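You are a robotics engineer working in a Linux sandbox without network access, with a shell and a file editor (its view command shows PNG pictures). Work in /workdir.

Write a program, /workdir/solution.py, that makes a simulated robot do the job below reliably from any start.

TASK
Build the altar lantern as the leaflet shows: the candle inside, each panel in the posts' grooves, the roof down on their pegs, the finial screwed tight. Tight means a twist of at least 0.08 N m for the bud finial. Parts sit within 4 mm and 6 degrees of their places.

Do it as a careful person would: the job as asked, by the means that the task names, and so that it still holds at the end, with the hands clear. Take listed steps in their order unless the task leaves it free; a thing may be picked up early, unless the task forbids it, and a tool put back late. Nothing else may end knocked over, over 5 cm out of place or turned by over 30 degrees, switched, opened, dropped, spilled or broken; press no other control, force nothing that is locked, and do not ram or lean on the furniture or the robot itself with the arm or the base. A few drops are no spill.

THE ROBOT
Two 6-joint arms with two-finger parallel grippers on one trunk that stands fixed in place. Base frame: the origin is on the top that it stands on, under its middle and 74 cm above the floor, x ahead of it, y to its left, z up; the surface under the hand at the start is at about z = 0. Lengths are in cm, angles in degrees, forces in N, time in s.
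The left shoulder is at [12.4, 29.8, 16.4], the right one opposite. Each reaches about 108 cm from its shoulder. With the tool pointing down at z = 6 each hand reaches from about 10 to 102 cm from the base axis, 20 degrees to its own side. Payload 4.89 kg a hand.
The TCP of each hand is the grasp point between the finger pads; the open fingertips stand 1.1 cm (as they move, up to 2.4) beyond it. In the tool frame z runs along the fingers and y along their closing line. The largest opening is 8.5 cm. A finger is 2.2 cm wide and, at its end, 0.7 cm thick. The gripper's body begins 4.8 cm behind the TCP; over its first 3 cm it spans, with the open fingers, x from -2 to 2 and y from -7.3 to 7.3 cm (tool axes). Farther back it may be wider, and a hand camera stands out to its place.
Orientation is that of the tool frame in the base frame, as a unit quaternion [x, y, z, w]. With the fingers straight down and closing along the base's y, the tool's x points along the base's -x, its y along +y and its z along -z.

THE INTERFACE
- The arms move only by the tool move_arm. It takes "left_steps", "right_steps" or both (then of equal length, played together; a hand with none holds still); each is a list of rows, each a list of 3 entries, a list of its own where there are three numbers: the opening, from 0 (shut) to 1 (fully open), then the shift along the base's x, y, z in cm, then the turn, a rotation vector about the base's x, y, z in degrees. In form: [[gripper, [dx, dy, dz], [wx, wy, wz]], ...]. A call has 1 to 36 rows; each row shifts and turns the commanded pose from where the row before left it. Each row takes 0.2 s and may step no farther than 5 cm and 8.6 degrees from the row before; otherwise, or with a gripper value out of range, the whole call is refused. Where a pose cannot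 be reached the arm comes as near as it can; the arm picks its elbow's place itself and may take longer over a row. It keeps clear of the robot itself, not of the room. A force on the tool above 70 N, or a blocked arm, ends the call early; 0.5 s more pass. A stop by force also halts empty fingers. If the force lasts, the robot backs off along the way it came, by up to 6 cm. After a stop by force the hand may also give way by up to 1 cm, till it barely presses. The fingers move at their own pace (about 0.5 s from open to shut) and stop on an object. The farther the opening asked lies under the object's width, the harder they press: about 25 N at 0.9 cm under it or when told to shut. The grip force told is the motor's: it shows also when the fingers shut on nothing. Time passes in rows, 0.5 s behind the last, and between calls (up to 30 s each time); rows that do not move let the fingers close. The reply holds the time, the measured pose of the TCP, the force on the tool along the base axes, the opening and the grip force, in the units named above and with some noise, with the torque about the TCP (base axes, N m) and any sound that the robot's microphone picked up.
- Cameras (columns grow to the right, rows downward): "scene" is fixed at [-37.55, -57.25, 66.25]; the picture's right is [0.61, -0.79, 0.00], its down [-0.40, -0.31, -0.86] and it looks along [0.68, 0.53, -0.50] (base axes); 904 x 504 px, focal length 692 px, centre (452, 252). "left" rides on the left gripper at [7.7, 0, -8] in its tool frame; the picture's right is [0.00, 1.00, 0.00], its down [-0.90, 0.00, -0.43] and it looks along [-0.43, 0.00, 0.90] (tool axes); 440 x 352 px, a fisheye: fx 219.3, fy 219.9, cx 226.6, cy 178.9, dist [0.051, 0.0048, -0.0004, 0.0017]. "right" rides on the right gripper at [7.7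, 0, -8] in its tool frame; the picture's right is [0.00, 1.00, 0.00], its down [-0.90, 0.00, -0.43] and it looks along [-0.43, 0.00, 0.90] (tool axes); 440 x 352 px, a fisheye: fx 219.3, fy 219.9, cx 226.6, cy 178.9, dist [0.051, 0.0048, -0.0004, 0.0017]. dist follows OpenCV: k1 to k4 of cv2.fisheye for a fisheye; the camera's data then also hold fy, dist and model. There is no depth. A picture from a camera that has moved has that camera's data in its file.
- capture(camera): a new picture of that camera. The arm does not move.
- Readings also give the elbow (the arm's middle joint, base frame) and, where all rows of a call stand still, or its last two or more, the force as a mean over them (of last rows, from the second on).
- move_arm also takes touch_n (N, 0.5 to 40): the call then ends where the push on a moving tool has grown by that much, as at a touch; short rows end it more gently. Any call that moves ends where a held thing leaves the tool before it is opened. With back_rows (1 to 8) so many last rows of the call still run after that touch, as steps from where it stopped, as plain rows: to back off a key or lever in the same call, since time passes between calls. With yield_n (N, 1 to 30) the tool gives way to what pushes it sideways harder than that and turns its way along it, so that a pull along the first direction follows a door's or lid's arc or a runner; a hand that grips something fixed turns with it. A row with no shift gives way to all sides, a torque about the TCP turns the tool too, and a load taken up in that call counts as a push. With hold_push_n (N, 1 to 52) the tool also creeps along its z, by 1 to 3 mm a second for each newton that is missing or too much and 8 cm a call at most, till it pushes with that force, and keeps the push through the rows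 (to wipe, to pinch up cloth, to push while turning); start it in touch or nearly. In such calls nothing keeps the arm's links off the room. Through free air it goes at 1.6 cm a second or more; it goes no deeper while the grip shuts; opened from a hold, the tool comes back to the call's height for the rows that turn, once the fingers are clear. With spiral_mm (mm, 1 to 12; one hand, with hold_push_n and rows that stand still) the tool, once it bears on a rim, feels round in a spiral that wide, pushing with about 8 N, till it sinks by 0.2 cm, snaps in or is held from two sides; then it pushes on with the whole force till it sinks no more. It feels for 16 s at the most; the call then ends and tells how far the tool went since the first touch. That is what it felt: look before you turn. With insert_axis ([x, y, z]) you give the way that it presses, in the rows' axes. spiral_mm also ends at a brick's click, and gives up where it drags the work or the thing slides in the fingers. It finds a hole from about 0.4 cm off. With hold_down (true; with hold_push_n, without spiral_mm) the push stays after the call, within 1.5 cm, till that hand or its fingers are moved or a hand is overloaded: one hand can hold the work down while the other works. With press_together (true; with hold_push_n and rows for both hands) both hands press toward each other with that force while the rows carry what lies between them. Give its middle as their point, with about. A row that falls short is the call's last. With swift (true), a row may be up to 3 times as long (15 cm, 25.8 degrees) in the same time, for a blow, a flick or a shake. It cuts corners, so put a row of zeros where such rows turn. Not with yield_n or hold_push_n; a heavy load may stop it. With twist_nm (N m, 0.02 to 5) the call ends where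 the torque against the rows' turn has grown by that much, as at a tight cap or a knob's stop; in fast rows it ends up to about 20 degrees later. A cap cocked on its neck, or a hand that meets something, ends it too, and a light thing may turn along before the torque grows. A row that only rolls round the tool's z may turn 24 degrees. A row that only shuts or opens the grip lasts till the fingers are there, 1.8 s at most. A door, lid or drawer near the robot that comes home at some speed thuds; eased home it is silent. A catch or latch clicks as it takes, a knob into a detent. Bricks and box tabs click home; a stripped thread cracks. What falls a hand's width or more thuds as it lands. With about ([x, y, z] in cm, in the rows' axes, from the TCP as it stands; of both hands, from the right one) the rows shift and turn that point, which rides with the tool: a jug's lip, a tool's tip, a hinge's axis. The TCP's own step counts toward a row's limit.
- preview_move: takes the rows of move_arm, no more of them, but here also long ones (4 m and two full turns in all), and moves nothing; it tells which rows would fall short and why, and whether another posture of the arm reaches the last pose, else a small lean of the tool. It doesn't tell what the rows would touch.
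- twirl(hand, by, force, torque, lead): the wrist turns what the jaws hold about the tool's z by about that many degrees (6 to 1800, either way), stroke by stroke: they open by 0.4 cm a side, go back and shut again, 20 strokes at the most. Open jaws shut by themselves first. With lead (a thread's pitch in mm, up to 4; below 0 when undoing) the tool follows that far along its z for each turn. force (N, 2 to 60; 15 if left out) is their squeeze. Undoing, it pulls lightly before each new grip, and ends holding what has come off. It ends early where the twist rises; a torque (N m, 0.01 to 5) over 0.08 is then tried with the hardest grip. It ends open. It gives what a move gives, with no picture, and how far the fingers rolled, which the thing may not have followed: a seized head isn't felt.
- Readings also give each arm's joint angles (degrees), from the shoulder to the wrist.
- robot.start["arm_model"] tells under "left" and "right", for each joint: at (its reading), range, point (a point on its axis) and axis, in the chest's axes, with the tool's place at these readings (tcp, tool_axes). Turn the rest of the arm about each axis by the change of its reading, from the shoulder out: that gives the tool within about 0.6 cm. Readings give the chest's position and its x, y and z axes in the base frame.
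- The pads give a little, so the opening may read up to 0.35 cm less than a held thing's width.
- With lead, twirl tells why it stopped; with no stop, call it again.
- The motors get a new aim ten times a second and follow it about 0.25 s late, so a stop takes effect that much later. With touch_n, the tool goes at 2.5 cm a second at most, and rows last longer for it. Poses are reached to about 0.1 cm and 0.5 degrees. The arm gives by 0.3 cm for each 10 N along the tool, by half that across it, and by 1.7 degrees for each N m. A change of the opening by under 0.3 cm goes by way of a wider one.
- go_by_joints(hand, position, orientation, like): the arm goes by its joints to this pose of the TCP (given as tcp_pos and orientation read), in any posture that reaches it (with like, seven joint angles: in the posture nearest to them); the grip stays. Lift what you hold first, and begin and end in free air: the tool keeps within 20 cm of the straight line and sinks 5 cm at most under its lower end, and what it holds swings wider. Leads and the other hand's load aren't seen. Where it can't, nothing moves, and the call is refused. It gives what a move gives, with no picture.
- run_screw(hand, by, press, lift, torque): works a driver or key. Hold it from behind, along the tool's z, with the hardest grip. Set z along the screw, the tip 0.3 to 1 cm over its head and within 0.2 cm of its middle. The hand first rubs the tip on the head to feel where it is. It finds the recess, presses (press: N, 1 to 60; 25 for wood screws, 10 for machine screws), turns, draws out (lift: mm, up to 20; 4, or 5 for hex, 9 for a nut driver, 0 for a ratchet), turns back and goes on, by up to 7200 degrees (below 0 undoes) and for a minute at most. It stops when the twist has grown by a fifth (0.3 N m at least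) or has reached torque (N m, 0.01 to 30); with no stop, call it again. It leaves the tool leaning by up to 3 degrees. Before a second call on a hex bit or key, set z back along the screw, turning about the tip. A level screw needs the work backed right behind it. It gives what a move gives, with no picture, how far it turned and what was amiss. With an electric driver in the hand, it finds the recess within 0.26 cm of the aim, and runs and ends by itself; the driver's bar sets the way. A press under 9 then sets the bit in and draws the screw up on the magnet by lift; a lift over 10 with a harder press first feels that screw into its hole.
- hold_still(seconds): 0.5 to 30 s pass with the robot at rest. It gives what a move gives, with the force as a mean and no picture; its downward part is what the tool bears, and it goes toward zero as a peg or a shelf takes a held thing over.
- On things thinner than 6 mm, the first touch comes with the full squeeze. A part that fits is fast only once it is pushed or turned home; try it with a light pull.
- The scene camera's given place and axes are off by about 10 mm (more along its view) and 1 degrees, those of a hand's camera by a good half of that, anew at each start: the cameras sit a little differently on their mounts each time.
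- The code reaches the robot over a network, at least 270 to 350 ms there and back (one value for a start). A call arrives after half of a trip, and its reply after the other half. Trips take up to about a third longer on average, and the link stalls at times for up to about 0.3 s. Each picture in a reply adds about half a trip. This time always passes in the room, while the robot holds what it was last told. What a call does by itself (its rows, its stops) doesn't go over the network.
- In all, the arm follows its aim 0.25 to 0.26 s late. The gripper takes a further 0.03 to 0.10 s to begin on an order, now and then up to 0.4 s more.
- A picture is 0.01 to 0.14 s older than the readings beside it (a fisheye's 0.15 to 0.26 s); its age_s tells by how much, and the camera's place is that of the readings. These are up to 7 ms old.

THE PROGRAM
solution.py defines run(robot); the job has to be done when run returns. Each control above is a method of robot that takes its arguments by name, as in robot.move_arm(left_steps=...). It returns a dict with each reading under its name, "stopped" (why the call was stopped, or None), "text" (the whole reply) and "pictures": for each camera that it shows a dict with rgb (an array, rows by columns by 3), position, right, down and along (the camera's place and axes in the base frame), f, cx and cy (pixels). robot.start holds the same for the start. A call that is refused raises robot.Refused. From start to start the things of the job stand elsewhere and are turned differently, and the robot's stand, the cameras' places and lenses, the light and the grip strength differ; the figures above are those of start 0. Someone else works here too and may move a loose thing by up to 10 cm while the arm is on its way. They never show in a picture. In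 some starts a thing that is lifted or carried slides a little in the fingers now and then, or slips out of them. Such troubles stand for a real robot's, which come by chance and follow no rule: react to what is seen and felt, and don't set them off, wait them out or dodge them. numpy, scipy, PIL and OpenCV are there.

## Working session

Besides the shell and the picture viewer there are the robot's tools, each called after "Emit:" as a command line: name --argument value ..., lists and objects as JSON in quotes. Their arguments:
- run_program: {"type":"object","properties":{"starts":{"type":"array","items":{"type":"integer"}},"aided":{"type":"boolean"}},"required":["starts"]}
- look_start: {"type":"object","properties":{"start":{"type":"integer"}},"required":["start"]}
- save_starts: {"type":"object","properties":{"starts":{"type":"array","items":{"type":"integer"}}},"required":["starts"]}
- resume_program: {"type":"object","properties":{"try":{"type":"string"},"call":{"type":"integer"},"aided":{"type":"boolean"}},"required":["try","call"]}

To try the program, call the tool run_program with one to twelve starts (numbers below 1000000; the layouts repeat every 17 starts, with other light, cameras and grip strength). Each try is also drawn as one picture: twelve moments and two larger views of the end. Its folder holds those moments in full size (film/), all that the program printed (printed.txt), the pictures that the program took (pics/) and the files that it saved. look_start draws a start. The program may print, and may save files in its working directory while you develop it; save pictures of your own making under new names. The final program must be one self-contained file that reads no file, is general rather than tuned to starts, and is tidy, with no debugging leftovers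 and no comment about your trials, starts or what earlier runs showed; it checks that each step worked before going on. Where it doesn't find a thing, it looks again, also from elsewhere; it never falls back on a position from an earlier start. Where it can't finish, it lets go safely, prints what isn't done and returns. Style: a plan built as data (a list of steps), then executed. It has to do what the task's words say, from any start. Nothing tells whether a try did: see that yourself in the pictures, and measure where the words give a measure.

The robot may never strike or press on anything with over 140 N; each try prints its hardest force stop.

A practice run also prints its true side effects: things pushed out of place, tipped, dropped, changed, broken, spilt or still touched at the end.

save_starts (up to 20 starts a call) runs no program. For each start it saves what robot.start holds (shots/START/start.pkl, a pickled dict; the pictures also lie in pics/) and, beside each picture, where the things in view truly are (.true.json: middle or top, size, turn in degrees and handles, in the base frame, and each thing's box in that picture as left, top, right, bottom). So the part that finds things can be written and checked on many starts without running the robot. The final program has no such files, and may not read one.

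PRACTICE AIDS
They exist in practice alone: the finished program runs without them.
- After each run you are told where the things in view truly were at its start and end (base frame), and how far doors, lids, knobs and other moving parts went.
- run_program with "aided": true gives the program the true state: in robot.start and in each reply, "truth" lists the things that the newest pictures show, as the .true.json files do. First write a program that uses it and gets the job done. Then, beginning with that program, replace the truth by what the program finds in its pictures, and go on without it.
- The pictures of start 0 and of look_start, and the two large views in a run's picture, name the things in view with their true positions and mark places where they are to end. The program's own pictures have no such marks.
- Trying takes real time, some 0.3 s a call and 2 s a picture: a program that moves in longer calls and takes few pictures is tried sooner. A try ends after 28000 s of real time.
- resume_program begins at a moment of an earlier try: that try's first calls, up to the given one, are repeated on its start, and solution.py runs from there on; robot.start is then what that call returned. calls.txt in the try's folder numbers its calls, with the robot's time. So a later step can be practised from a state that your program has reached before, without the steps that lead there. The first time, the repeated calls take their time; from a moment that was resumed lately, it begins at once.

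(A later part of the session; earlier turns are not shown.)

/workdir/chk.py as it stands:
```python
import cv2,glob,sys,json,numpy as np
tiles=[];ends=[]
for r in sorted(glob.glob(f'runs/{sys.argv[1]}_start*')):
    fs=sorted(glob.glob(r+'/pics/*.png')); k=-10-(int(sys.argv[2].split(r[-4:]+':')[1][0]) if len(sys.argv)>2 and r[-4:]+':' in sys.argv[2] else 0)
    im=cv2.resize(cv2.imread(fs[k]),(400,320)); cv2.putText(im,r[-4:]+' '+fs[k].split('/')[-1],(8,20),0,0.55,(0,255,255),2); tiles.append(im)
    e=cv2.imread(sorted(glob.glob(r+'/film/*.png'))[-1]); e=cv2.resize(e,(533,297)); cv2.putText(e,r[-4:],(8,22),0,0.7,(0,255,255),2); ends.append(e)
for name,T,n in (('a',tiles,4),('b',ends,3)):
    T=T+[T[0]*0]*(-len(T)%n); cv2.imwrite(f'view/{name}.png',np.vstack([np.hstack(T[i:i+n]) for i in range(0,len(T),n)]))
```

View /workdir/view/a.png

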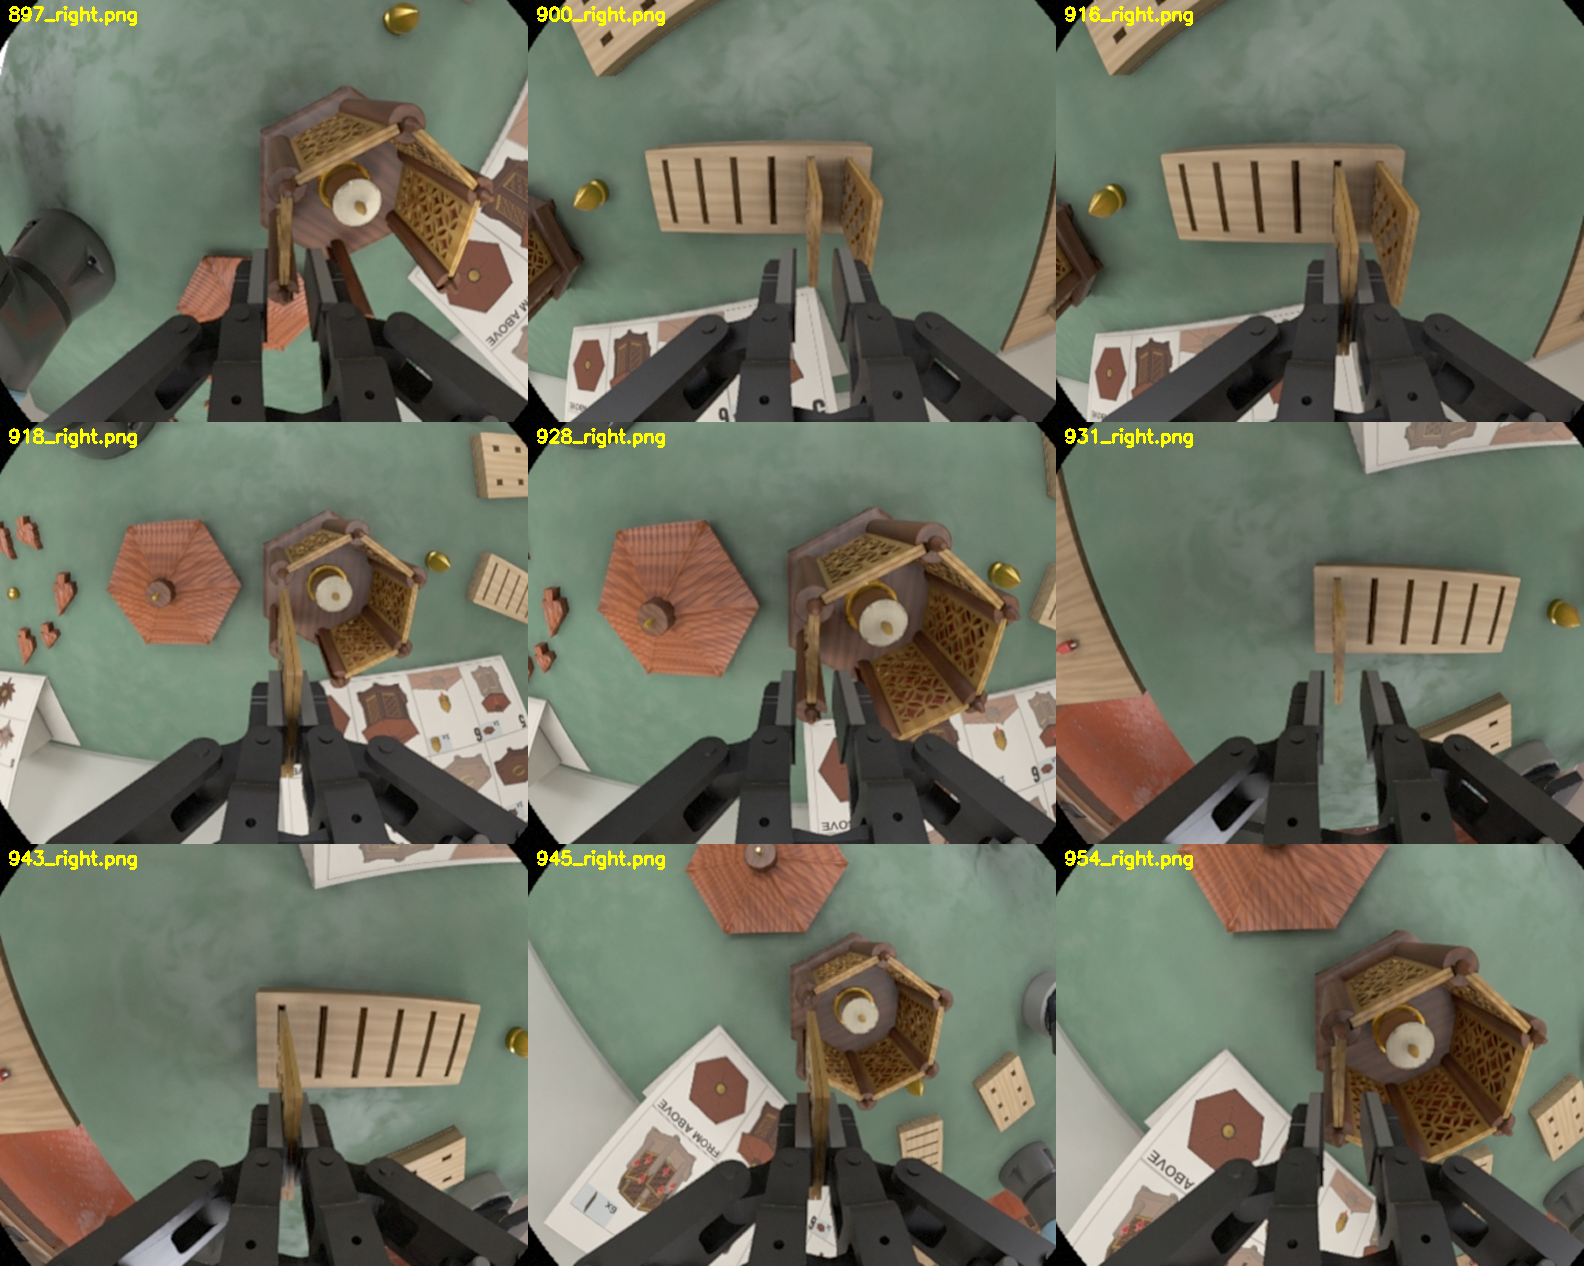

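Emit:
run_program --starts '[1012,1013,1014,1015,1016,1017,1018,1019,1020,1021,1022,1023]'

```text
start 1012: the program ran to its end; ended at 1190 s after 594 calls; force stops 0; side effects: none; picture: runs/044_start1012/film.png
truly, at the start (base frame, cm): lantern base middle [39.0, -0.4, 2.0], turned 28.0 degrees; battery candle middle [16.8, -33.5, 3.1], turned 93.0 degrees; lantern post middle [18.3, 17.8, 7.0], turned -36.0 degrees; pierced panel middle [42.2, 31.9, 5.4], turned -4.0 degrees; lantern post middle [22.1, 15.1, 7.0], turned -36.0 degrees; pierced panel middle [41.9, 28.9, 5.4], turned -4.0 degrees; lantern post middle [15.7, 14.1, 7.0], turned -36.0 degrees; pierced panel middle [41.7, 25.9, 5.4], turned -4.0 degrees; lantern post middle [19.4, 11.4, 7.0], turned -36.0 degrees; pierced panel middle [41.5, 22.9, 5.4], turned -4.0 degrees; lantern post middle [13.1, 10.5, 7.0], turned -36.0 degrees; pierced panel middle [41.3, 20.0, 5.4], turned -4.0 degrees; lantern post middle [16.8, 7.8, 7.0], turned -36.0 degrees; pierced panel middle [41.1, 17.0, 5.4], turned -4.0 degrees; lantern roof middle [37.8, -30.3, 3.2], turned -67.0 degrees; bud finial middle [15.9, -26.6, 2.1], turned -127.0 degrees
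truly, at the end (base frame, cm): lantern base middle [39.0, -0.5, 2.0], turned 28.0 degrees; lantern post middle [39.2, 6.1, 7.8], turned 88.0 degrees; lantern post middle [38.7, -7.1, 7.8], turned -92.0 degrees; pierced panel middle [36.0, -5.3, 8.2], turned -32.0 degrees; pierced panel middle [33.3, -0.2, 8.2], turned -92.0 degrees; lantern post middle [33.1, -3.5, 7.8], turned -152.0 degrees; pierced panel middle [36.3, 4.6, 8.2], turned 28.0 degrees; lantern post middle [33.4, 3.1, 7.8], turned 148.0 degrees; lantern roof middle [39.0, -0.4, 16.5], turned -32.0 degrees; bud finial middle [39.0, -0.4, 20.6], turned -100.0 degrees; lantern leaflet middle [61.9, -1.0, 13.3], turned -90.0 degrees

start 1013: the program ran to its end; ended at 1223 s after 598 calls; force stops 0; side effects: none; picture: runs/044_start1013/film.png
truly, at the start (base frame, cm): lantern base middle [37.6, -2.6, 2.0], turned -72.0 degrees; battery candle middle [23.0, -4.1, 3.1], turned 59.0 degrees; lantern post middle [12.4, 16.9, 7.0], turned 17.0 degrees; pierced panel middle [39.1, 28.2, 5.4], turned -26.0 degrees; lantern post middle [16.8, 18.2, 7.0], turned 17.0 degrees; pierced panel middle [37.8, 25.5, 5.4], turned -26.0 degrees; lantern post middle [13.7, 12.6, 7.0], turned 17.0 degrees; pierced panel middle [36.4, 22.9, 5.4], turned -26.0 degrees; lantern post middle [18.1, 13.9, 7.0], turned 17.0 degrees; pierced panel middle [35.1, 20.2, 5.4], turned -26.0 degrees; lantern post middle [15.0, 8.3, 7.0], turned 17.0 degrees; pierced panel middle [33.7, 17.5, 5.4], turned -26.0 degrees; lantern post middle [19.4, 9.6, 7.0], turned 17.0 degrees; pierced panel middle [32.4, 14.8, 5.4], turned -26.0 degrees; lantern roof middle [34.6, -31.2, 3.2], turned -146.0 degrees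; bud finial middle [16.2, -28.5, 2.1], turned 110.0 degrees
truly, at the end (base frame, cm): lantern base middle [37.6, -2.6, 2.0], turned -72.0 degrees; lantern post middle [35.6, 3.7, 7.8], turned 108.0 degrees; lantern post middle [39.6, -8.9, 7.8], turned -72.0 degrees; pierced panel middle [36.4, -8.2, 8.2], turned -12.0 degrees; pierced panel middle [32.2, -4.4, 8.2], turned -73.0 degrees; lantern post middle [33.2, -7.5, 7.8], turned -133.0 degrees; pierced panel middle [33.4, 1.3, 8.2], turned -132.0 degrees; lantern post middle [31.2, -1.2, 7.8], turned 168.0 degrees; lantern roof middle [37.6, -2.6, 16.5], turned -132.0 degrees; bud finial middle [37.6, -2.6, 20.6], turned 129.0 degrees; lantern leaflet middle [60.7, -2.9, 13.3], turned -89.0 degrees; panel block middle [35.8, 21.4, 1.1], turned -116.0 degrees

start 1014: the program ran to its end; ended at 1208 s after 599 calls; force stops 0; side effects: none; picture: runs/044_start1014/film.png
truly, at the start (base frame, cm): lantern base middle [24.6, -3.2, 2.0], turned 48.0 degrees; battery candle middle [9.1, 3.9, 3.1], turned -84.0 degrees; lantern post middle [18.6, 21.4, 7.0], turned 1.0 degrees; pierced panel middle [31.4, 30.7, 5.4], turned 8.0 degrees; lantern post middle [23.2, 21.5, 7.0], turned 1.0 degrees; pierced panel middle [31.8, 27.7, 5.4], turned 8.0 degrees; lantern post middle [18.7, 16.9, 7.0], turned 1.0 degrees; pierced panel middle [32.3, 24.8, 5.4], turned 8.0 degrees; lantern post middle [23.3, 17.0, 7.0], turned 1.0 degrees; pierced panel middle [32.7, 21.8, 5.4], turned 8.0 degrees; lantern post middle [18.9, 12.4, 7.0], turned 1.0 degrees; pierced panel middle [33.1, 18.8, 5.4], turned 8.0 degrees; lantern post middle [23.5, 12.5, 7.0], turned 1.0 degrees; pierced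 panel middle [33.5, 15.9, 5.4], turned 8.0 degrees; lantern roof middle [23.1, -29.1, 3.2], turned 0.0 degrees; bud finial middle [8.3, -14.1, 2.1], turned 52.0 degrees
truly, at the end (base frame, cm): lantern base middle [24.6, -3.2, 2.0], turned 49.0 degrees; lantern post middle [22.5, 3.0, 7.8], turned 108.0 degrees; lantern post middle [26.7, -9.5, 7.8], turned -72.0 degrees; pierced panel middle [23.4, -8.8, 8.2], turned -12.0 degrees; pierced panel middle [19.1, -5.0, 8.2], turned -72.0 degrees; lantern post middle [20.2, -8.2, 7.8], turned -132.0 degrees; lantern post middle [18.1, -1.9, 7.8], turned 169.0 degrees; lantern roof middle [24.6, -3.2, 16.5], turned -12.0 degrees; bud finial middle [24.6, -3.2, 20.6], turned 70.0 degrees; lantern leaflet middle [49.6, 4.6, 13.3], turned -88.0 degrees; post block middle [21.0, 17.1, 1.2], turned -88.0 degrees

start 1015: the program ran to its end; ended at 1181 s after 571 calls; force stops 0; side effects: none; picture: runs/044_start1015/film.png
truly, at the start (base frame, cm): lantern base middle [24.5, -3.1, 2.0], turned 159.0 degrees; battery candle middle [18.4, -26.0, 3.1], turned -108.0 degrees; lantern post middle [25.3, 25.3, 7.0], turned -18.0 degrees; pierced panel middle [38.6, 26.5, 5.4], turned -3.0 degrees; lantern post middle [29.7, 23.9, 7.0], turned -18.0 degrees; pierced panel middle [38.5, 23.5, 5.4], turned -3.0 degrees; lantern post middle [23.9, 21.0, 7.0], turned -18.0 degrees; pierced panel middle [38.4, 20.6, 5.4], turned -3.0 degrees; lantern post middle [28.2, 19.6, 7.0], turned -18.0 degrees; pierced panel middle [38.2, 17.6, 5.4], turned -3.0 degrees; lantern post middle [22.5, 16.7, 7.0], turned -18.0 degrees; pierced panel middle [38.1, 14.6, 5.4], turned -3.0 degrees; lantern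 post middle [26.8, 15.3, 7.0], turned -18.0 degrees; pierced panel middle [37.9, 11.6, 5.4], turned -3.0 degrees; lantern roof middle [40.0, -29.3, 3.2], turned 102.0 degrees; bud finial middle [17.2, -32.8, 2.1], turned -119.0 degrees
truly, at the end (base frame, cm): lantern base middle [24.5, -3.2, 2.0], turned 159.0 degrees; lantern post middle [23.5, 3.4, 7.8], turned 99.0 degrees; lantern post middle [25.5, -9.7, 7.8], turned -81.0 degrees; pierced panel middle [22.4, -8.5, 8.2], turned -21.0 degrees; pierced panel middle [18.9, -4.1, 8.2], turned -82.0 degrees; lantern post middle [19.4, -7.3, 7.8], turned -141.0 degrees; pierced panel middle [20.9, 1.3, 8.2], turned 39.0 degrees; lantern post middle [18.4, -0.8, 7.8], turned 158.0 degrees; lantern roof middle [24.5, -3.2, 16.5], turned 159.0 degrees; bud finial middle [24.5, -3.2, 20.6], turned -80.0 degrees; lantern leaflet middle [56.3, 4.5, 13.3], turned -90.0 degrees; post block middle [26.1, 20.3, 1.2], turned -109.0 degrees

start 1016: the program ran to its end; ended at 1288 s after 605 calls; force stops 0; side effects: none; picture: runs/044_start1016/film.png
truly, at the start (base frame, cm): lantern base middle [13.8, 14.8, 2.0], turned -105.0 degrees; battery candle middle [46.8, 13.8, 3.1], turned 22.0 degrees; lantern post middle [27.6, 47.2, 7.0], turned -15.0 degrees; pierced panel middle [43.3, 45.9, 5.4], turned -1.0 degrees; lantern post middle [32.0, 46.0, 7.0], turned -15.0 degrees; pierced panel middle [43.3, 42.9, 5.4], turned -1.0 degrees; lantern post middle [26.4, 42.8, 7.0], turned -15.0 degrees; pierced panel middle [43.2, 39.9, 5.4], turned -1.0 degrees; lantern post middle [30.9, 41.6, 7.0], turned -15.0 degrees; pierced panel middle [43.1, 36.9, 5.4], turned -1.0 degrees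; lantern post middle [25.3, 38.5, 7.0], turned -15.0 degrees; pierced panel middle [43.1, 33.9, 5.4], turned -1.0 degrees; lantern post middle [29.7, 37.3, 7.0], turned -15.0 degrees; pierced panel middle [43.0, 30.9, 5.4], turned -1.0 degrees; lantern roof middle [38.7, -3.2, 3.2], turned 24.0 degrees; bud finial middle [25.1, -19.2, 2.1], turned 60.0 degrees
truly, at the end (base frame, cm): lantern base middle [13.9, 14.8, 2.0], turned -105.0 degrees; lantern post middle [18.5, 10.1, 7.8], turned -45.0 degrees; pierced panel middle [15.3, 9.2, 8.2], turned 14.0 degrees; pierced panel middle [9.8, 10.8, 8.2], turned -46.0 degrees; lantern post middle [12.1, 8.4, 7.8], turned -105.0 degrees; lantern post middle [7.5, 13.1, 7.8], turned -165.0 degrees; lantern roof middle [13.9, 14.8, 16.5], turned 14.0 degrees; bud finial middle [13.9, 14.8, 20.6], turned 77.0 degrees

start 1017: the program ran to its end; ended at 1238 s after 594 calls; force stops 0; side effects: none; picture: runs/044_start1017/film.png
truly, at the start (base frame, cm): lantern base middle [23.6, -9.9, 2.0], turned 11.0 degrees; battery candle middle [37.0, -44.7, 3.1], turned -30.0 degrees; lantern post middle [22.5, 24.1, 7.0], turned -21.0 degrees; pierced panel middle [39.0, 23.8, 5.4], turned -1.0 degrees; lantern post middle [26.8, 22.4, 7.0], turned -21.0 degrees; pierced panel middle [39.0, 20.8, 5.4], turned -1.0 degrees; lantern post middle [20.8, 19.9, 7.0], turned -21.0 degrees; pierced panel middle [38.9, 17.8, 5.4], turned -1.0 degrees; lantern post middle [25.1, 18.2, 7.0], turned -21.0 degrees; pierced panel middle [38.9, 14.8, 5.4], turned -1.0 degrees; lantern post middle [19.2, 15.7, 7.0], turned -21.0 degrees; pierced panel middle [38.9, 11.8, 5.4], turned -1.0 degrees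; lantern post middle [23.5, 14.0, 7.0], turned -21.0 degrees; pierced panel middle [38.8, 8.8, 5.4], turned -1.0 degrees; lantern roof middle [31.5, -30.5, 3.2], turned -90.0 degrees; bud finial middle [11.5, -25.6, 2.1], turned 42.0 degrees
truly, at the end (base frame, cm): lantern base middle [23.6, -9.9, 2.0], turned 9.0 degrees; lantern post middle [19.4, -4.8, 7.8], turned 129.0 degrees; pierced panel middle [19.1, -13.5, 8.2], turned -51.0 degrees; lantern post middle [21.2, -16.1, 7.8], turned -111.0 degrees; pierced panel middle [18.3, -7.8, 8.2], turned 69.0 degrees; lantern post middle [17.1, -10.9, 7.8], turned -171.0 degrees; lantern roof middle [23.6, -9.9, 16.5], turned -52.0 degrees; bud finial middle [23.6, -9.9, 20.6], turned 51.0 degrees; lantern leaflet middle [54.6, -7.2, 13.3], turned -90.0 degrees

start 1018: the program ran to its end; ended at 1182 s after 572 calls; force stops 0; side effects: none; picture: runs/044_start1018/film.png
truly, at the start (base frame, cm): lantern base middle [8.2, -17.8, 2.0], turned 120.0 degrees; battery candle middle [33.0, -10.7, 3.1], turned 168.0 degrees; lantern post middle [10.7, 12.9, 7.0], turned 27.0 degrees; pierced panel middle [34.1, 15.2, 5.4], turned -8.0 degrees; lantern post middle [14.8, 15.0, 7.0], turned 27.0 degrees; pierced panel middle [33.6, 12.2, 5.4], turned -8.0 degrees; lantern post middle [12.8, 8.9, 7.0], turned 27.0 degrees; pierced panel middle [33.2, 9.3, 5.4], turned -8.0 degrees; lantern post middle [16.9, 11.0, 7.0], turned 27.0 degrees; pierced panel middle [32.7, 6.3, 5.4], turned -8.0 degrees; lantern post middle [14.8, 4.9, 7.0], turned 27.0 degrees; pierced panel middle [32.3, 3.3, 5.4], turned -8.0 degrees; lantern post middle [18.9, 7.0, 7.0], turned 27.0 degrees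; pierced panel middle [31.9, 0.4, 5.4], turned -8.0 degrees; lantern roof middle [30.7, -27.6, 3.2], turned -5.0 degrees; bud finial middle [21.0, -42.5, 2.1], turned 76.0 degrees
truly, at the end (base frame, cm): lantern base middle [8.2, -17.8, 2.0], turned 120.0 degrees; lantern post middle [4.9, -12.1, 7.8], turned 120.0 degrees; lantern post middle [11.5, -12.1, 7.8], turned 60.0 degrees; pierced panel middle [3.2, -20.6, 8.2], turned -60.0 degrees; lantern post middle [4.8, -23.5, 7.8], turned -120.0 degrees; pierced panel middle [8.2, -12.1, 8.2], turned 0.0 degrees; lantern post middle [1.5, -17.8, 7.8], turned 180.0 degrees; lantern roof middle [8.2, -17.8, 16.5], turned -1.0 degrees; bud finial middle [8.2, -17.8, 20.6], turned 76.0 degrees

start 1019: the program ran to its end; ended at 1198 s after 568 calls; force stops 0; side effects: none; picture: runs/044_start1019/film.png
truly, at the start (base frame, cm): lantern base middle [35.1, 8.2, 2.0], turned 102.0 degrees; battery candle middle [20.9, -24.6, 3.1], turned 76.0 degrees; lantern post middle [12.7, 23.8, 7.0], turned 1.0 degrees; pierced panel middle [41.2, 44.8, 5.4], turned -3.0 degrees; lantern post middle [17.2, 23.9, 7.0], turned 2.0 degrees; pierced panel middle [41.0, 41.8, 5.4], turned -3.0 degrees; lantern post middle [12.7, 19.3, 7.0], turned 1.0 degrees; pierced panel middle [40.9, 38.8, 5.4], turned -3.0 degrees; lantern post middle [17.3, 19.4, 7.0], turned 1.0 degrees; pierced panel middle [40.7, 35.8, 5.4], turned -3.0 degrees; lantern post middle [12.8, 14.8, 7.0], turned 1.0 degrees; pierced panel middle [40.6, 32.8, 5.4], turned -3.0 degrees; lantern post middle [17.4, 14.9, 7.0], turned 1.0 degrees; pierced panel middle [40.5, 29.8, 5.4], turned -3.0 degrees; lantern roof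 middle [37.5, -16.1, 3.2], turned -120.0 degrees; bud finial middle [8.4, -4.7, 2.1], turned -91.0 degrees
truly, at the end (base frame, cm): lantern base middle [35.1, 8.1, 2.0], turned 101.0 degrees; lantern post middle [36.5, 1.7, 7.8], turned -79.0 degrees; pierced panel middle [33.3, 2.7, 8.2], turned -18.0 degrees; pierced panel middle [29.5, 7.0, 8.2], turned -78.0 degrees; lantern post middle [30.2, 3.8, 7.8], turned -139.0 degrees; lantern post middle [28.9, 10.3, 7.8], turned 161.0 degrees; lantern roof middle [35.1, 8.2, 16.5], turned -78.0 degrees; bud finial middle [35.1, 8.2, 20.6], turned -48.0 degrees; lantern leaflet middle [62.1, 7.3, 13.3], turned -91.0 degrees; post block middle [15.2, 19.3, 1.2], turned -89.0 degrees

start 1020: the program ran to its end; ended at 1327 s after 673 calls; force stops 0; side effects: none; picture: runs/044_start1020/film.png
truly, at the start (base frame, cm): lantern base middle [14.9, -9.1, 2.0], turned -95.0 degrees; battery candle middle [10.8, 10.6, 3.1], turned -156.0 degrees; lantern post middle [17.9, 18.2, 7.0], turned 0.0 degrees; pierced panel middle [32.4, 29.3, 5.4], turned 2.0 degrees; lantern post middle [22.5, 18.2, 7.0], turned 0.0 degrees; pierced panel middle [32.5, 26.3, 5.4], turned 2.0 degrees; lantern post middle [17.9, 13.7, 7.0], turned 0.0 degrees; pierced panel middle [32.7, 23.3, 5.4], turned 2.0 degrees; lantern post middle [22.5, 13.7, 7.0], turned 0.0 degrees; pierced panel middle [32.8, 20.3, 5.4], turned 2.0 degrees; lantern post middle [17.9, 9.2, 7.0], turned 0.0 degrees; pierced panel middle [32.9, 17.3, 5.4], turned 2.0 degrees; lantern post middle [22.5, 9.2, 7.0], turned 0.0 degrees; pierced panel middle [33.0, 14.3, 5.4], turned 2.0 degrees; lantern roof middle [27.1, -31.6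, 3.2], turned -78.0 degrees; bud finial middle [32.6, -4.1, 2.1], turned 143.0 degrees
truly, at the end (base frame, cm): lantern base middle [14.9, -9.2, 2.0], turned -95.0 degrees; pierced panel middle [17.3, -14.4, 8.2], turned -155.0 degrees; lantern post middle [14.3, -15.8, 7.8], turned -95.0 degrees; pierced panel middle [11.6, -13.9, 8.2], turned -35.0 degrees; pierced panel middle [9.2, -8.7, 8.2], turned -94.0 degrees; lantern post middle [8.9, -12.0, 7.8], turned -155.0 degrees; lantern post middle [20.3, -12.9, 7.8], turned -34.0 degrees; lantern post middle [9.4, -5.4, 7.8], turned 145.0 degrees; lantern roof middle [14.9, -9.2, 16.5], turned -95.0 degrees; bud finial middle [14.9, -9.2, 20.6], turned 179.0 degrees; post block middle [20.2, 13.9, 1.2], turned -91.0 degrees

start 1021: the program ran to its end; ended at 1248 s after 609 calls; force stops 0; side effects: none; picture: runs/044_start1021/film.png
truly, at the start (base frame, cm): lantern base middle [30.3, -14.9, 2.0], turned -180.0 degrees; battery candle middle [12.6, -24.7, 3.1], turned -28.0 degrees; lantern post middle [7.7, 16.8, 7.0], turned 13.0 degrees; pierced panel middle [31.7, 25.5, 5.4], turned -12.0 degrees; lantern post middle [12.2, 17.9, 7.0], turned 13.0 degrees; pierced panel middle [31.1, 22.5, 5.4], turned -12.0 degrees; lantern post middle [8.8, 12.4, 7.0], turned 13.0 degrees; pierced panel middle [30.4, 19.6, 5.4], turned -12.0 degrees; lantern post middle [13.2, 13.5, 7.0], turned 13.0 degrees; pierced panel middle [29.8, 16.7, 5.4], turned -12.0 degrees; lantern post middle [9.8, 8.1, 7.0], turned 13.0 degrees; pierced panel middle [29.2, 13.7, 5.4], turned -12.0 degrees; lantern post middle [14.3, 9.1, 7.0], turned 13.0 degrees; pierced panel middle [28.6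, 10.8, 5.4], turned -12.0 degrees; lantern roof middle [31.0, -34.6, 3.2], turned 90.0 degrees; bud finial middle [26.9, 1.0, 2.1], turned -39.0 degrees
truly, at the end (base frame, cm): lantern base middle [30.3, -14.9, 2.0], turned -180.0 degrees; lantern post middle [27.0, -9.2, 7.8], turned 120.0 degrees; lantern post middle [33.7, -20.6, 7.8], turned -60.0 degrees; pierced panel middle [25.4, -17.8, 8.2], turned -59.0 degrees; lantern post middle [27.1, -20.7, 7.8], turned -120.0 degrees; pierced panel middle [25.4, -12.1, 8.2], turned -120.0 degrees; lantern post middle [23.7, -14.9, 7.8], turned -180.0 degrees; lantern roof middle [30.4, -14.9, 16.5], turned 121.0 degrees; bud finial middle [30.4, -14.9, 20.6], turned -35.0 degrees; lantern leaflet middle [54.0, 1.3, 13.3], turned -84.0 degrees

start 1022: the program ran to its end; ended at 1239 s after 612 calls; force stops 0; side effects: none; picture: runs/044_start1022/film.png
truly, at the start (base frame, cm): lantern base middle [19.9, 5.3, 2.0], turned 147.0 degrees; battery candle middle [14.4, -11.6, 3.1], turned -33.0 degrees; lantern post middle [14.6, 30.4, 7.0], turned -5.0 degrees; pierced panel middle [37.5, 27.0, 5.4], turned 1.0 degrees; lantern post middle [19.1, 30.0, 7.0], turned -5.0 degrees; pierced panel middle [37.5, 24.0, 5.4], turned 1.0 degrees; lantern post middle [14.2, 25.9, 7.0], turned -5.0 degrees; pierced panel middle [37.5, 21.0, 5.4], turned 1.0 degrees; lantern post middle [18.7, 25.5, 7.0], turned -5.0 degrees; pierced panel middle [37.5, 18.0, 5.4], turned 1.0 degrees; lantern post middle [13.7, 21.4, 7.0], turned -6.0 degrees; pierced panel middle [37.6, 15.0, 5.4], turned 1.0 degrees; lantern post middle [18.3, 21.0, 7.0], turned -5.0 degrees; pierced panel middle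 [37.6, 12.0, 5.4], turned 1.0 degrees; lantern roof middle [30.3, -23.7, 3.2], turned 175.0 degrees; bud finial middle [37.3, -7.8, 2.1], turned -20.0 degrees
truly, at the end (base frame, cm): lantern base middle [20.0, 5.3, 2.0], turned 148.0 degrees; battery candle middle [20.0, 5.2, 6.3], turned -6.0 degrees; pierced panel middle [22.7, 0.2, 8.2], turned 28.0 degrees; pierced panel middle [16.9, 0.4, 8.2], turned -32.0 degrees; lantern post middle [25.8, 8.3, 7.8], turned 28.0 degrees; pierced panel middle [14.3, 5.5, 8.2], turned 88.0 degrees; pierced panel middle [17.3, 10.3, 8.2], turned 28.0 degrees; lantern post middle [25.6, 1.7, 7.8], turned -32.0 degrees; pierced panel middle [23.0, 10.1, 8.2], turned -32.0 degrees; lantern post middle [14.4, 8.8, 7.8], turned 148.0 degrees; pierced panel middle [25.7, 5.1, 8.2], turned 88.0 degrees; lantern roof middle [20.0, 5.3, 16.5], turned -152.0 degrees; bud finial middle [20.0, 5.3, 20.6], turned 11.0 degrees; post block middle [16.4, 25.6, 1.2], turned -95.0 degrees; panel block middle [37.4, 19.2, 1.1], turned -89.0 degrees

start 1023: the program ran to its end; ended at 1197 s after 584 calls; force stops 0; side effects: none; picture: runs/044_start1023/film.png
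truly, at the start (base frame, cm): lantern base middle [37.2, 2.0, 2.0], turned -92.0 degrees; battery candle middle [21.3, 5.9, 3.1], turned -15.0 degrees; lantern post middle [13.9, 24.2, 7.0], turned 16.0 degrees; pierced panel middle [29.6, 29.4, 5.4], turned 23.0 degrees; lantern post middle [18.4, 25.5, 7.0], turned 16.0 degrees; pierced panel middle [30.8, 26.6, 5.4], turned 23.0 degrees; lantern post middle [15.2, 19.9, 7.0], turned 16.0 degrees; pierced panel middle [32.0, 23.8, 5.4], turned 23.0 degrees; lantern post middle [19.6, 21.2, 7.0], turned 16.0 degrees; pierced panel middle [33.2, 21.1, 5.4], turned 23.0 degrees; lantern post middle [16.5, 15.5, 7.0], turned 16.0 degrees; pierced panel middle [34.4, 18.3, 5.4], turned 23.0 degrees; lantern post middle [20.9, 16.8, 7.0], turned 16.0 degrees; pierced panel middle [35.6, 15.6, 5.4], turned 23.0 degrees; lantern roof middle [34.9, -30.3, 3.2], turned -154.0 degrees; bud finial middle [20.4, -10.7, 2.1], turned 87.0 degrees
truly, at the end (base frame, cm): lantern base middle [37.2, 2.0, 2.0], turned -91.0 degrees; battery candle middle [37.2, 2.0, 6.3], turned -45.0 degrees; lantern post middle [37.3, 8.7, 7.8], turned 89.0 degrees; pierced panel middle [39.9, -3.0, 8.2], turned 29.0 degrees; lantern post middle [37.0, -4.6, 7.8], turned -91.0 degrees; pierced panel middle [34.2, -2.8, 8.2], turned -31.0 degrees; lantern post middle [43.0, 5.2, 7.8], turned 29.0 degrees; pierced panel middle [31.4, 2.2, 8.2], turned 89.0 degrees; lantern post middle [31.4, -1.1, 7.8], turned -151.0 degrees; pierced panel middle [34.4, 7.1, 8.2], turned 29.0 degrees; lantern post middle [42.8, -1.4, 7.8], turned -32.0 degrees; pierced panel middle [40.2, 6.9, 8.2], turned -31.0 degrees; lantern post middle [31.5, 5.5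, 7.8], turned 149.0 degrees; pierced panel middle [42.9, 1.9, 8.2], turned 88.0 degrees; lantern roof middle [37.2, 2.1, 16.5], turned -91.0 degrees; bud finial middle [37.2, 2.1, 20.6], turned 86.0 degrees
```

```bash
cd /workdir; md5sum solution.py final_043.py; python3 chk.py 044; ls -la view/a.png view/b.png; wc -l solution.py
```

```text
ba0431215752d264cfbf4fa883057b93  solution.py
ba0431215752d264cfbf4fa883057b93  final_043.py
-rw-r--r-- 1 agent agent 2180290 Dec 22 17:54 view/a.png
-rw-r--r-- 1 agent agent 2264448 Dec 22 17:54 view/b.png
1873 solution.py
```

View /workdir/view/a.png

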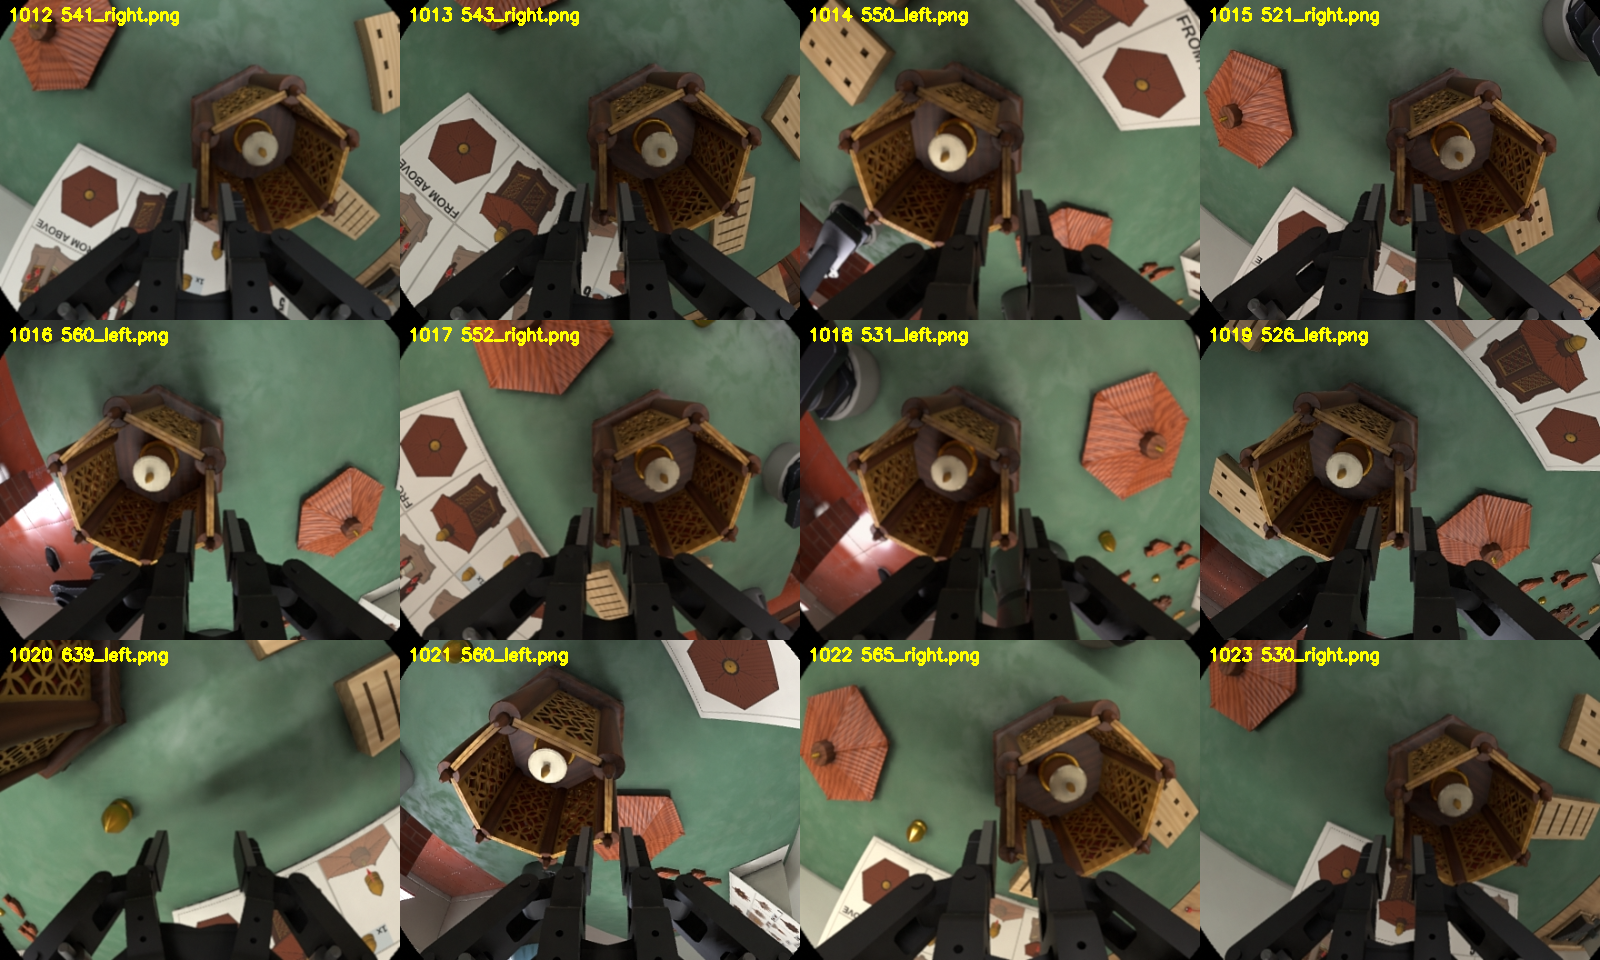

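View /workdir/view/b.png

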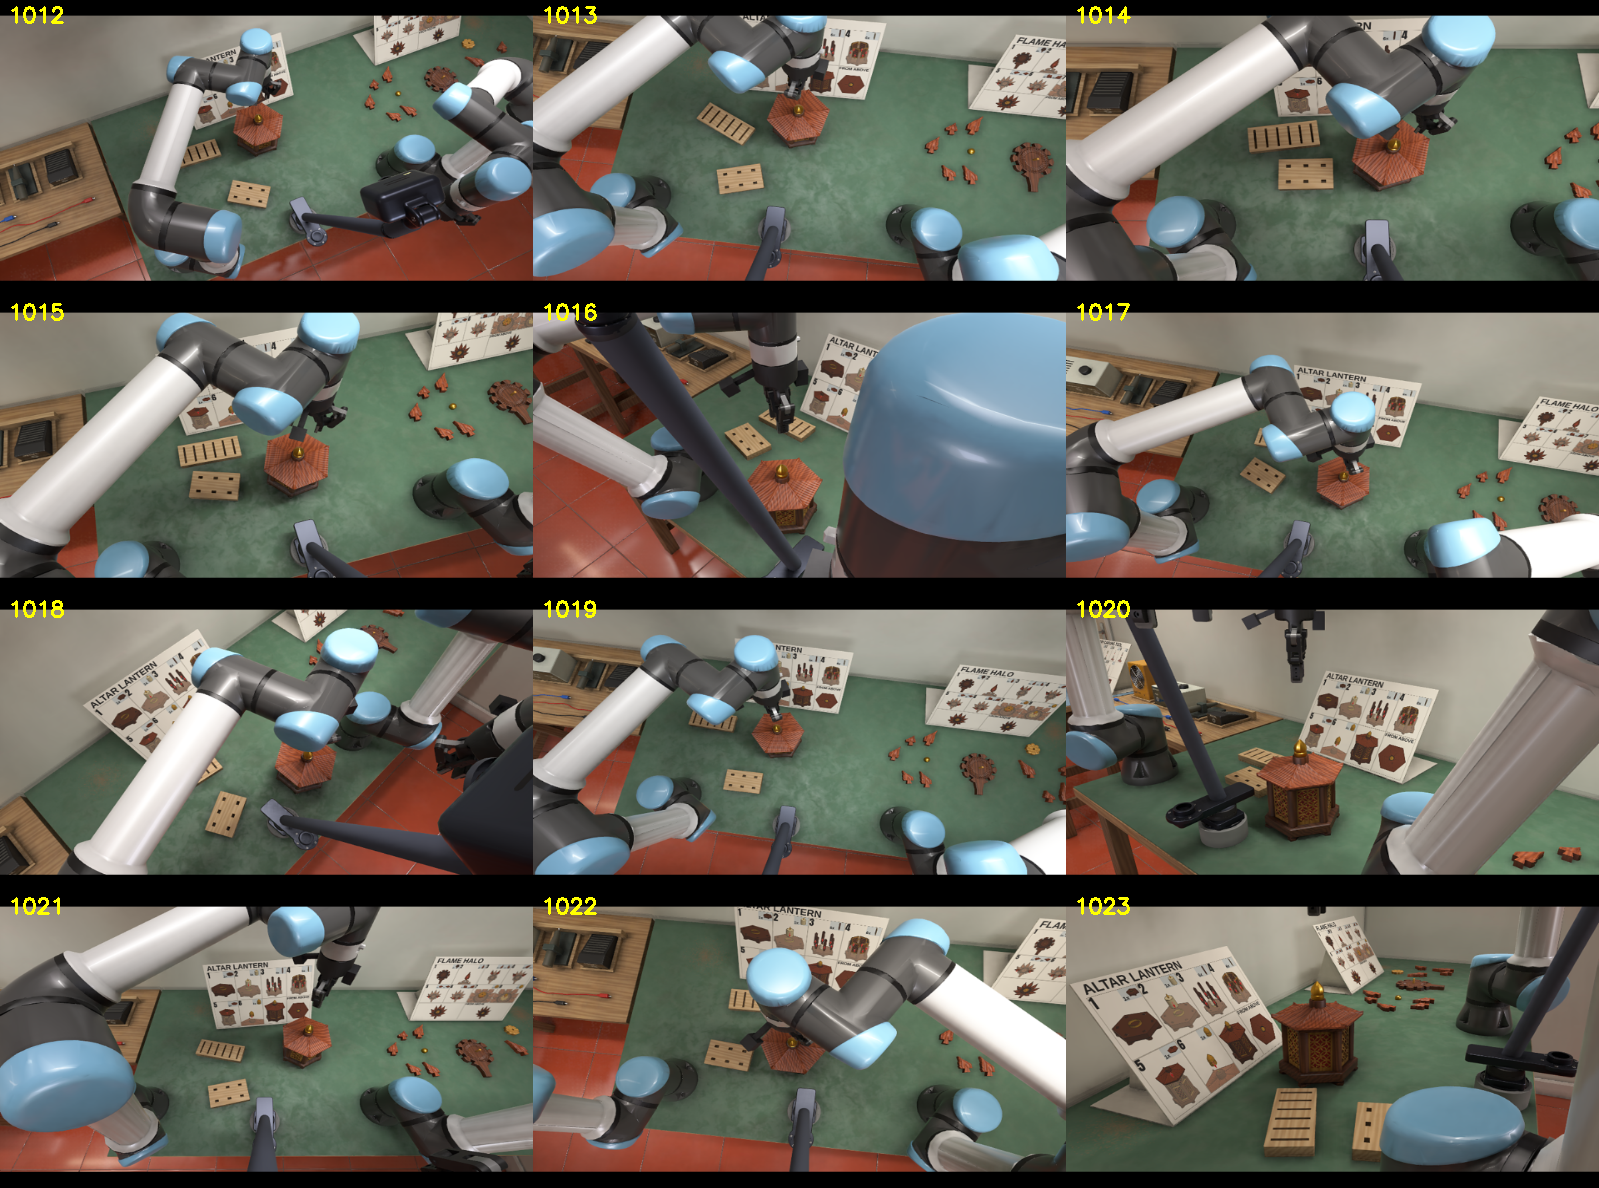

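```bash
cd /workdir; cat chk.py; ls; ls -d */*044* *044* 2>/dev/null | head -30
```

```text
import cv2,glob,sys,json,numpy as np
tiles=[];ends=[]
for r in sorted(glob.glob(f'runs/{sys.argv[1]}_start*')):
    fs=sorted(glob.glob(r+'/pics/*.png')); k=-10-(int(sys.argv[2].split(r[-4:]+':')[1][0]) if len(sys.argv)>2 and r[-4:]+':' in sys.argv[2] else 0)
    im=cv2.resize(cv2.imread(fs[k]),(400,320)); cv2.putText(im,r[-4:]+' '+fs[k].split('/')[-1],(8,20),0,0.55,(0,255,255),2); tiles.append(im)
    e=cv2.imread(sorted(glob.glob(r+'/film/*.png'))[-1]); e=cv2.resize(e,(533,297)); cv2.putText(e,r[-4:],(8,22),0,0.7,(0,255,255),2); ends.append(e)
for name,T,n in (('a',tiles,4),('b',ends,3)):
    T=T+[T[0]*0]*(-len(T)%n); cv2.imwrite(f'view/{name}.png',np.vstack([np.hstack(T[i:i+n]) for i in range(0,len(T),n)]))
build.sh
cal.pkl
cal1.py
cases.py
chk.py
crops.py
data.py
dev.py
ed.py
exp.py
exp_collect.py
faults.py
faults_old.py
final.sh
final_030.py
final_043.py
flog.sh
heldset.py
lib.py
mock.py
mont.py
moved.py
ov.py
ovl.py
pics
runs
rv.py
shots
solution.py
src
src_020
src_030
src_039
src_040
src_043
start0
summ.py
t.py
t1.py
t10.py
t11.py
t12.py
t13.py
t14.py
t15.py
t16.py
t17.py
t18.py
t19.py
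t2.py
t20.py
t21.py
t22.py
t23.py
t24.py
t25.py
t26.py
t27.py
t28.py
t29.py
t3.py
t30.py
t31.py
t32.py
t33.py
t34.py
t35.py
t36.py
t37.py
t38.py
t39.py
t4.py
t40.py
t41.py
t42.py
t43.py
t44.py
t5.py
t6.py
t7.py
t8.py
t9.py
view
where.py
runs/044_start1012
runs/044_start1013
runs/044_start1014
runs/044_start1015
runs/044_start1016
runs/044_start1017
runs/044_start1018
runs/044_start1019
runs/044_start1020
runs/044_start1021
runs/044_start1022
runs/044_start1023
```

```bash
cd /workdir; for r in runs/044_start*; do echo "$r calls=$(wc -l < $r/calls.txt) pics=$(ls $r/pics/*.png | wc -l) printed=$(wc -c < $r/printed.txt) thud=$(grep -ci thud $r/calls.txt) left=$(grep -ciE 'leaves|left the|slip' $r/calls.txt)"; done; ls runs/044_start1020; ls runs/044_start1020/pics | grep png | tail -40; tail -n 110 runs/044_start1020/calls.txt | cut -c1-220
```

```text
runs/044_start1012 calls=594 pics=94 printed=0 thud=0 left=0
runs/044_start1013 calls=598 pics=95 printed=0 thud=0 left=0
runs/044_start1014 calls=599 pics=95 printed=0 thud=0 left=0
runs/044_start1015 calls=571 pics=94 printed=0 thud=0 left=0
runs/044_start1016 calls=605 pics=96 printed=0 thud=0 left=0
runs/044_start1017 calls=594 pics=96 printed=0 thud=0 left=0
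runs/044_start1018 calls=572 pics=95 printed=0 thud=0 left=0
runs/044_start1019 calls=568 pics=93 printed=0 thud=0 left=0
runs/044_start1020 calls=673 pics=107 printed=0 thud=0 left=0
runs/044_start1021 calls=609 pics=96 printed=0 thud=0 left=0
runs/044_start1022 calls=612 pics=95 printed=0 thud=0 left=0
runs/044_start1023 calls=584 pics=94 printed=0 thud=0 left=0
calls.txt
film
film.png
pics
printed.txt
solution.py
398_left.png
401_left.png
410_left.png
413_left.png
427_left.png
429_left.png
441_left.png
445_left.png
460_left.png
462_left.png
465_left.png
477_left.png
485_left.png
496_left.png
505_left.png
516_left.png
526_left.png
539_left.png
542_left.png
556_left.png
559_left.png
569_left.png
572_left.png
588_left.png
590_left.png
602_left.png
605_left.png
624_left.png
626_left.png
636_left.png
639_left.png
644_left.png
647_left.png
651_left.png
654_left.png
657_left.png
672_left.png
674_left.png
686_left.png
689_left.png
564 998.8 s move_arm
565 1000.0 s move_arm
566 1001.3 s move_arm
567 1002.5 s move_arm
568 1003.8 s move_arm
569 1005.0 s move_arm
570 1006.3 s move_arm
571 1007.7 s move_arm
572 1010.0 s move_arm
573 1010.3 s capture
574 1014.7 s move_arm
575 1015.0 s capture
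576 1017.0 s move_arm
577 1018.4 s move_arm
578 1019.9 s move_arm
579 1021.4 s move_arm
580 1022.6 s move_arm
581 1025.5 s move_arm
582 1026.8 s move_arm
583 1028.4 s move_arm
584 1030.4 s move_arm
585 1030.7 s capture
586 1032.5 s preview_move
587 1035.7 s move_arm
588 1036.1 s capture
589 1038.6 s move_arm
590 1040.1 s move_arm
591 1040.5 s preview_move
592 1044.5 s move_arm
593 1044.9 s capture
594 1045.5 s preview_move
595 1049.2 s move_arm
596 1049.5 s capture
597 1050.1 s preview_move
598 1054.0 s move_arm
599 1054.3 s capture
600 1054.9 s preview_move
601 1062.7 s move_arm
602 1063.1 s capture
603 1064.8 s preview_move
604 1067.7 s move_arm
605 1068.0 s capture
606 1069.4 s move_arm
607 1070.6 s move_arm
608 1071.9 s move_arm
609 1073.1 s move_arm
610 1074.4 s move_arm
611 1075.8 s move_arm
612 1077.0 s move_arm
613 1079.2 s move_arm
614 1080.4 s move_arm
615 1081.7 s move_arm
616 1082.9 s move_arm
617 1084.2 s move_arm
618 1086.1 s move_arm
619 1088.3 s move_arm
620 1088.7 s capture
621 1093.4 s move_arm
622 1093.7 s capture
623 1095.5 s move_arm
624 1097.0 s move_arm
625 1098.4 s move_arm
626 1100.1 s move_arm
627 1101.4 s move_arm
628 1102.6 s move_arm
629 1103.9 s move_arm
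630 1106.7 s move_arm
631 1108.2 s move_arm
632 1110.4 s move_arm
633 1110.8 s capture
634 1111.6 s preview_move
635 1113.5 s move_arm
636 1113.8 s capture
637 1115.3 s move_arm
638 1116.5 s move_arm
639 1117.8 s move_arm
640 1119.0 s move_arm
641 1120.2 s move_arm
642 1121.5 s move_arm
643 1123.8 s move_arm
644 1125.0 s move_arm
645 1126.2 s move_arm
646 1127.5 s move_arm
647 1128.8 s move_arm
648 1130.0 s move_arm
649 1131.3 s move_arm
650 1132.5 s move_arm
651 1159.9 s twirl
652 1161.1 s move_arm
653 1162.4 s move_arm
654 1163.7 s move_arm
655 1165.0 s move_arm
656 1166.3 s move_arm
657 1167.5 s move_arm
658 1195.3 s twirl
659 1222.7 s twirl
660 1223.9 s move_arm
661 1225.2 s move_arm
662 1226.4 s move_arm
663 1253.6 s twirl
664 1254.8 s move_arm
665 1256.0 s move_arm
666 1283.3 s twirl
667 1284.5 s move_arm
668 1285.8 s move_arm
669 1287.0 s move_arm
670 1321.4 s twirl
671 1322.8 s move_arm
672 1325.0 s move_arm
673 1327.1 s move_arm
```

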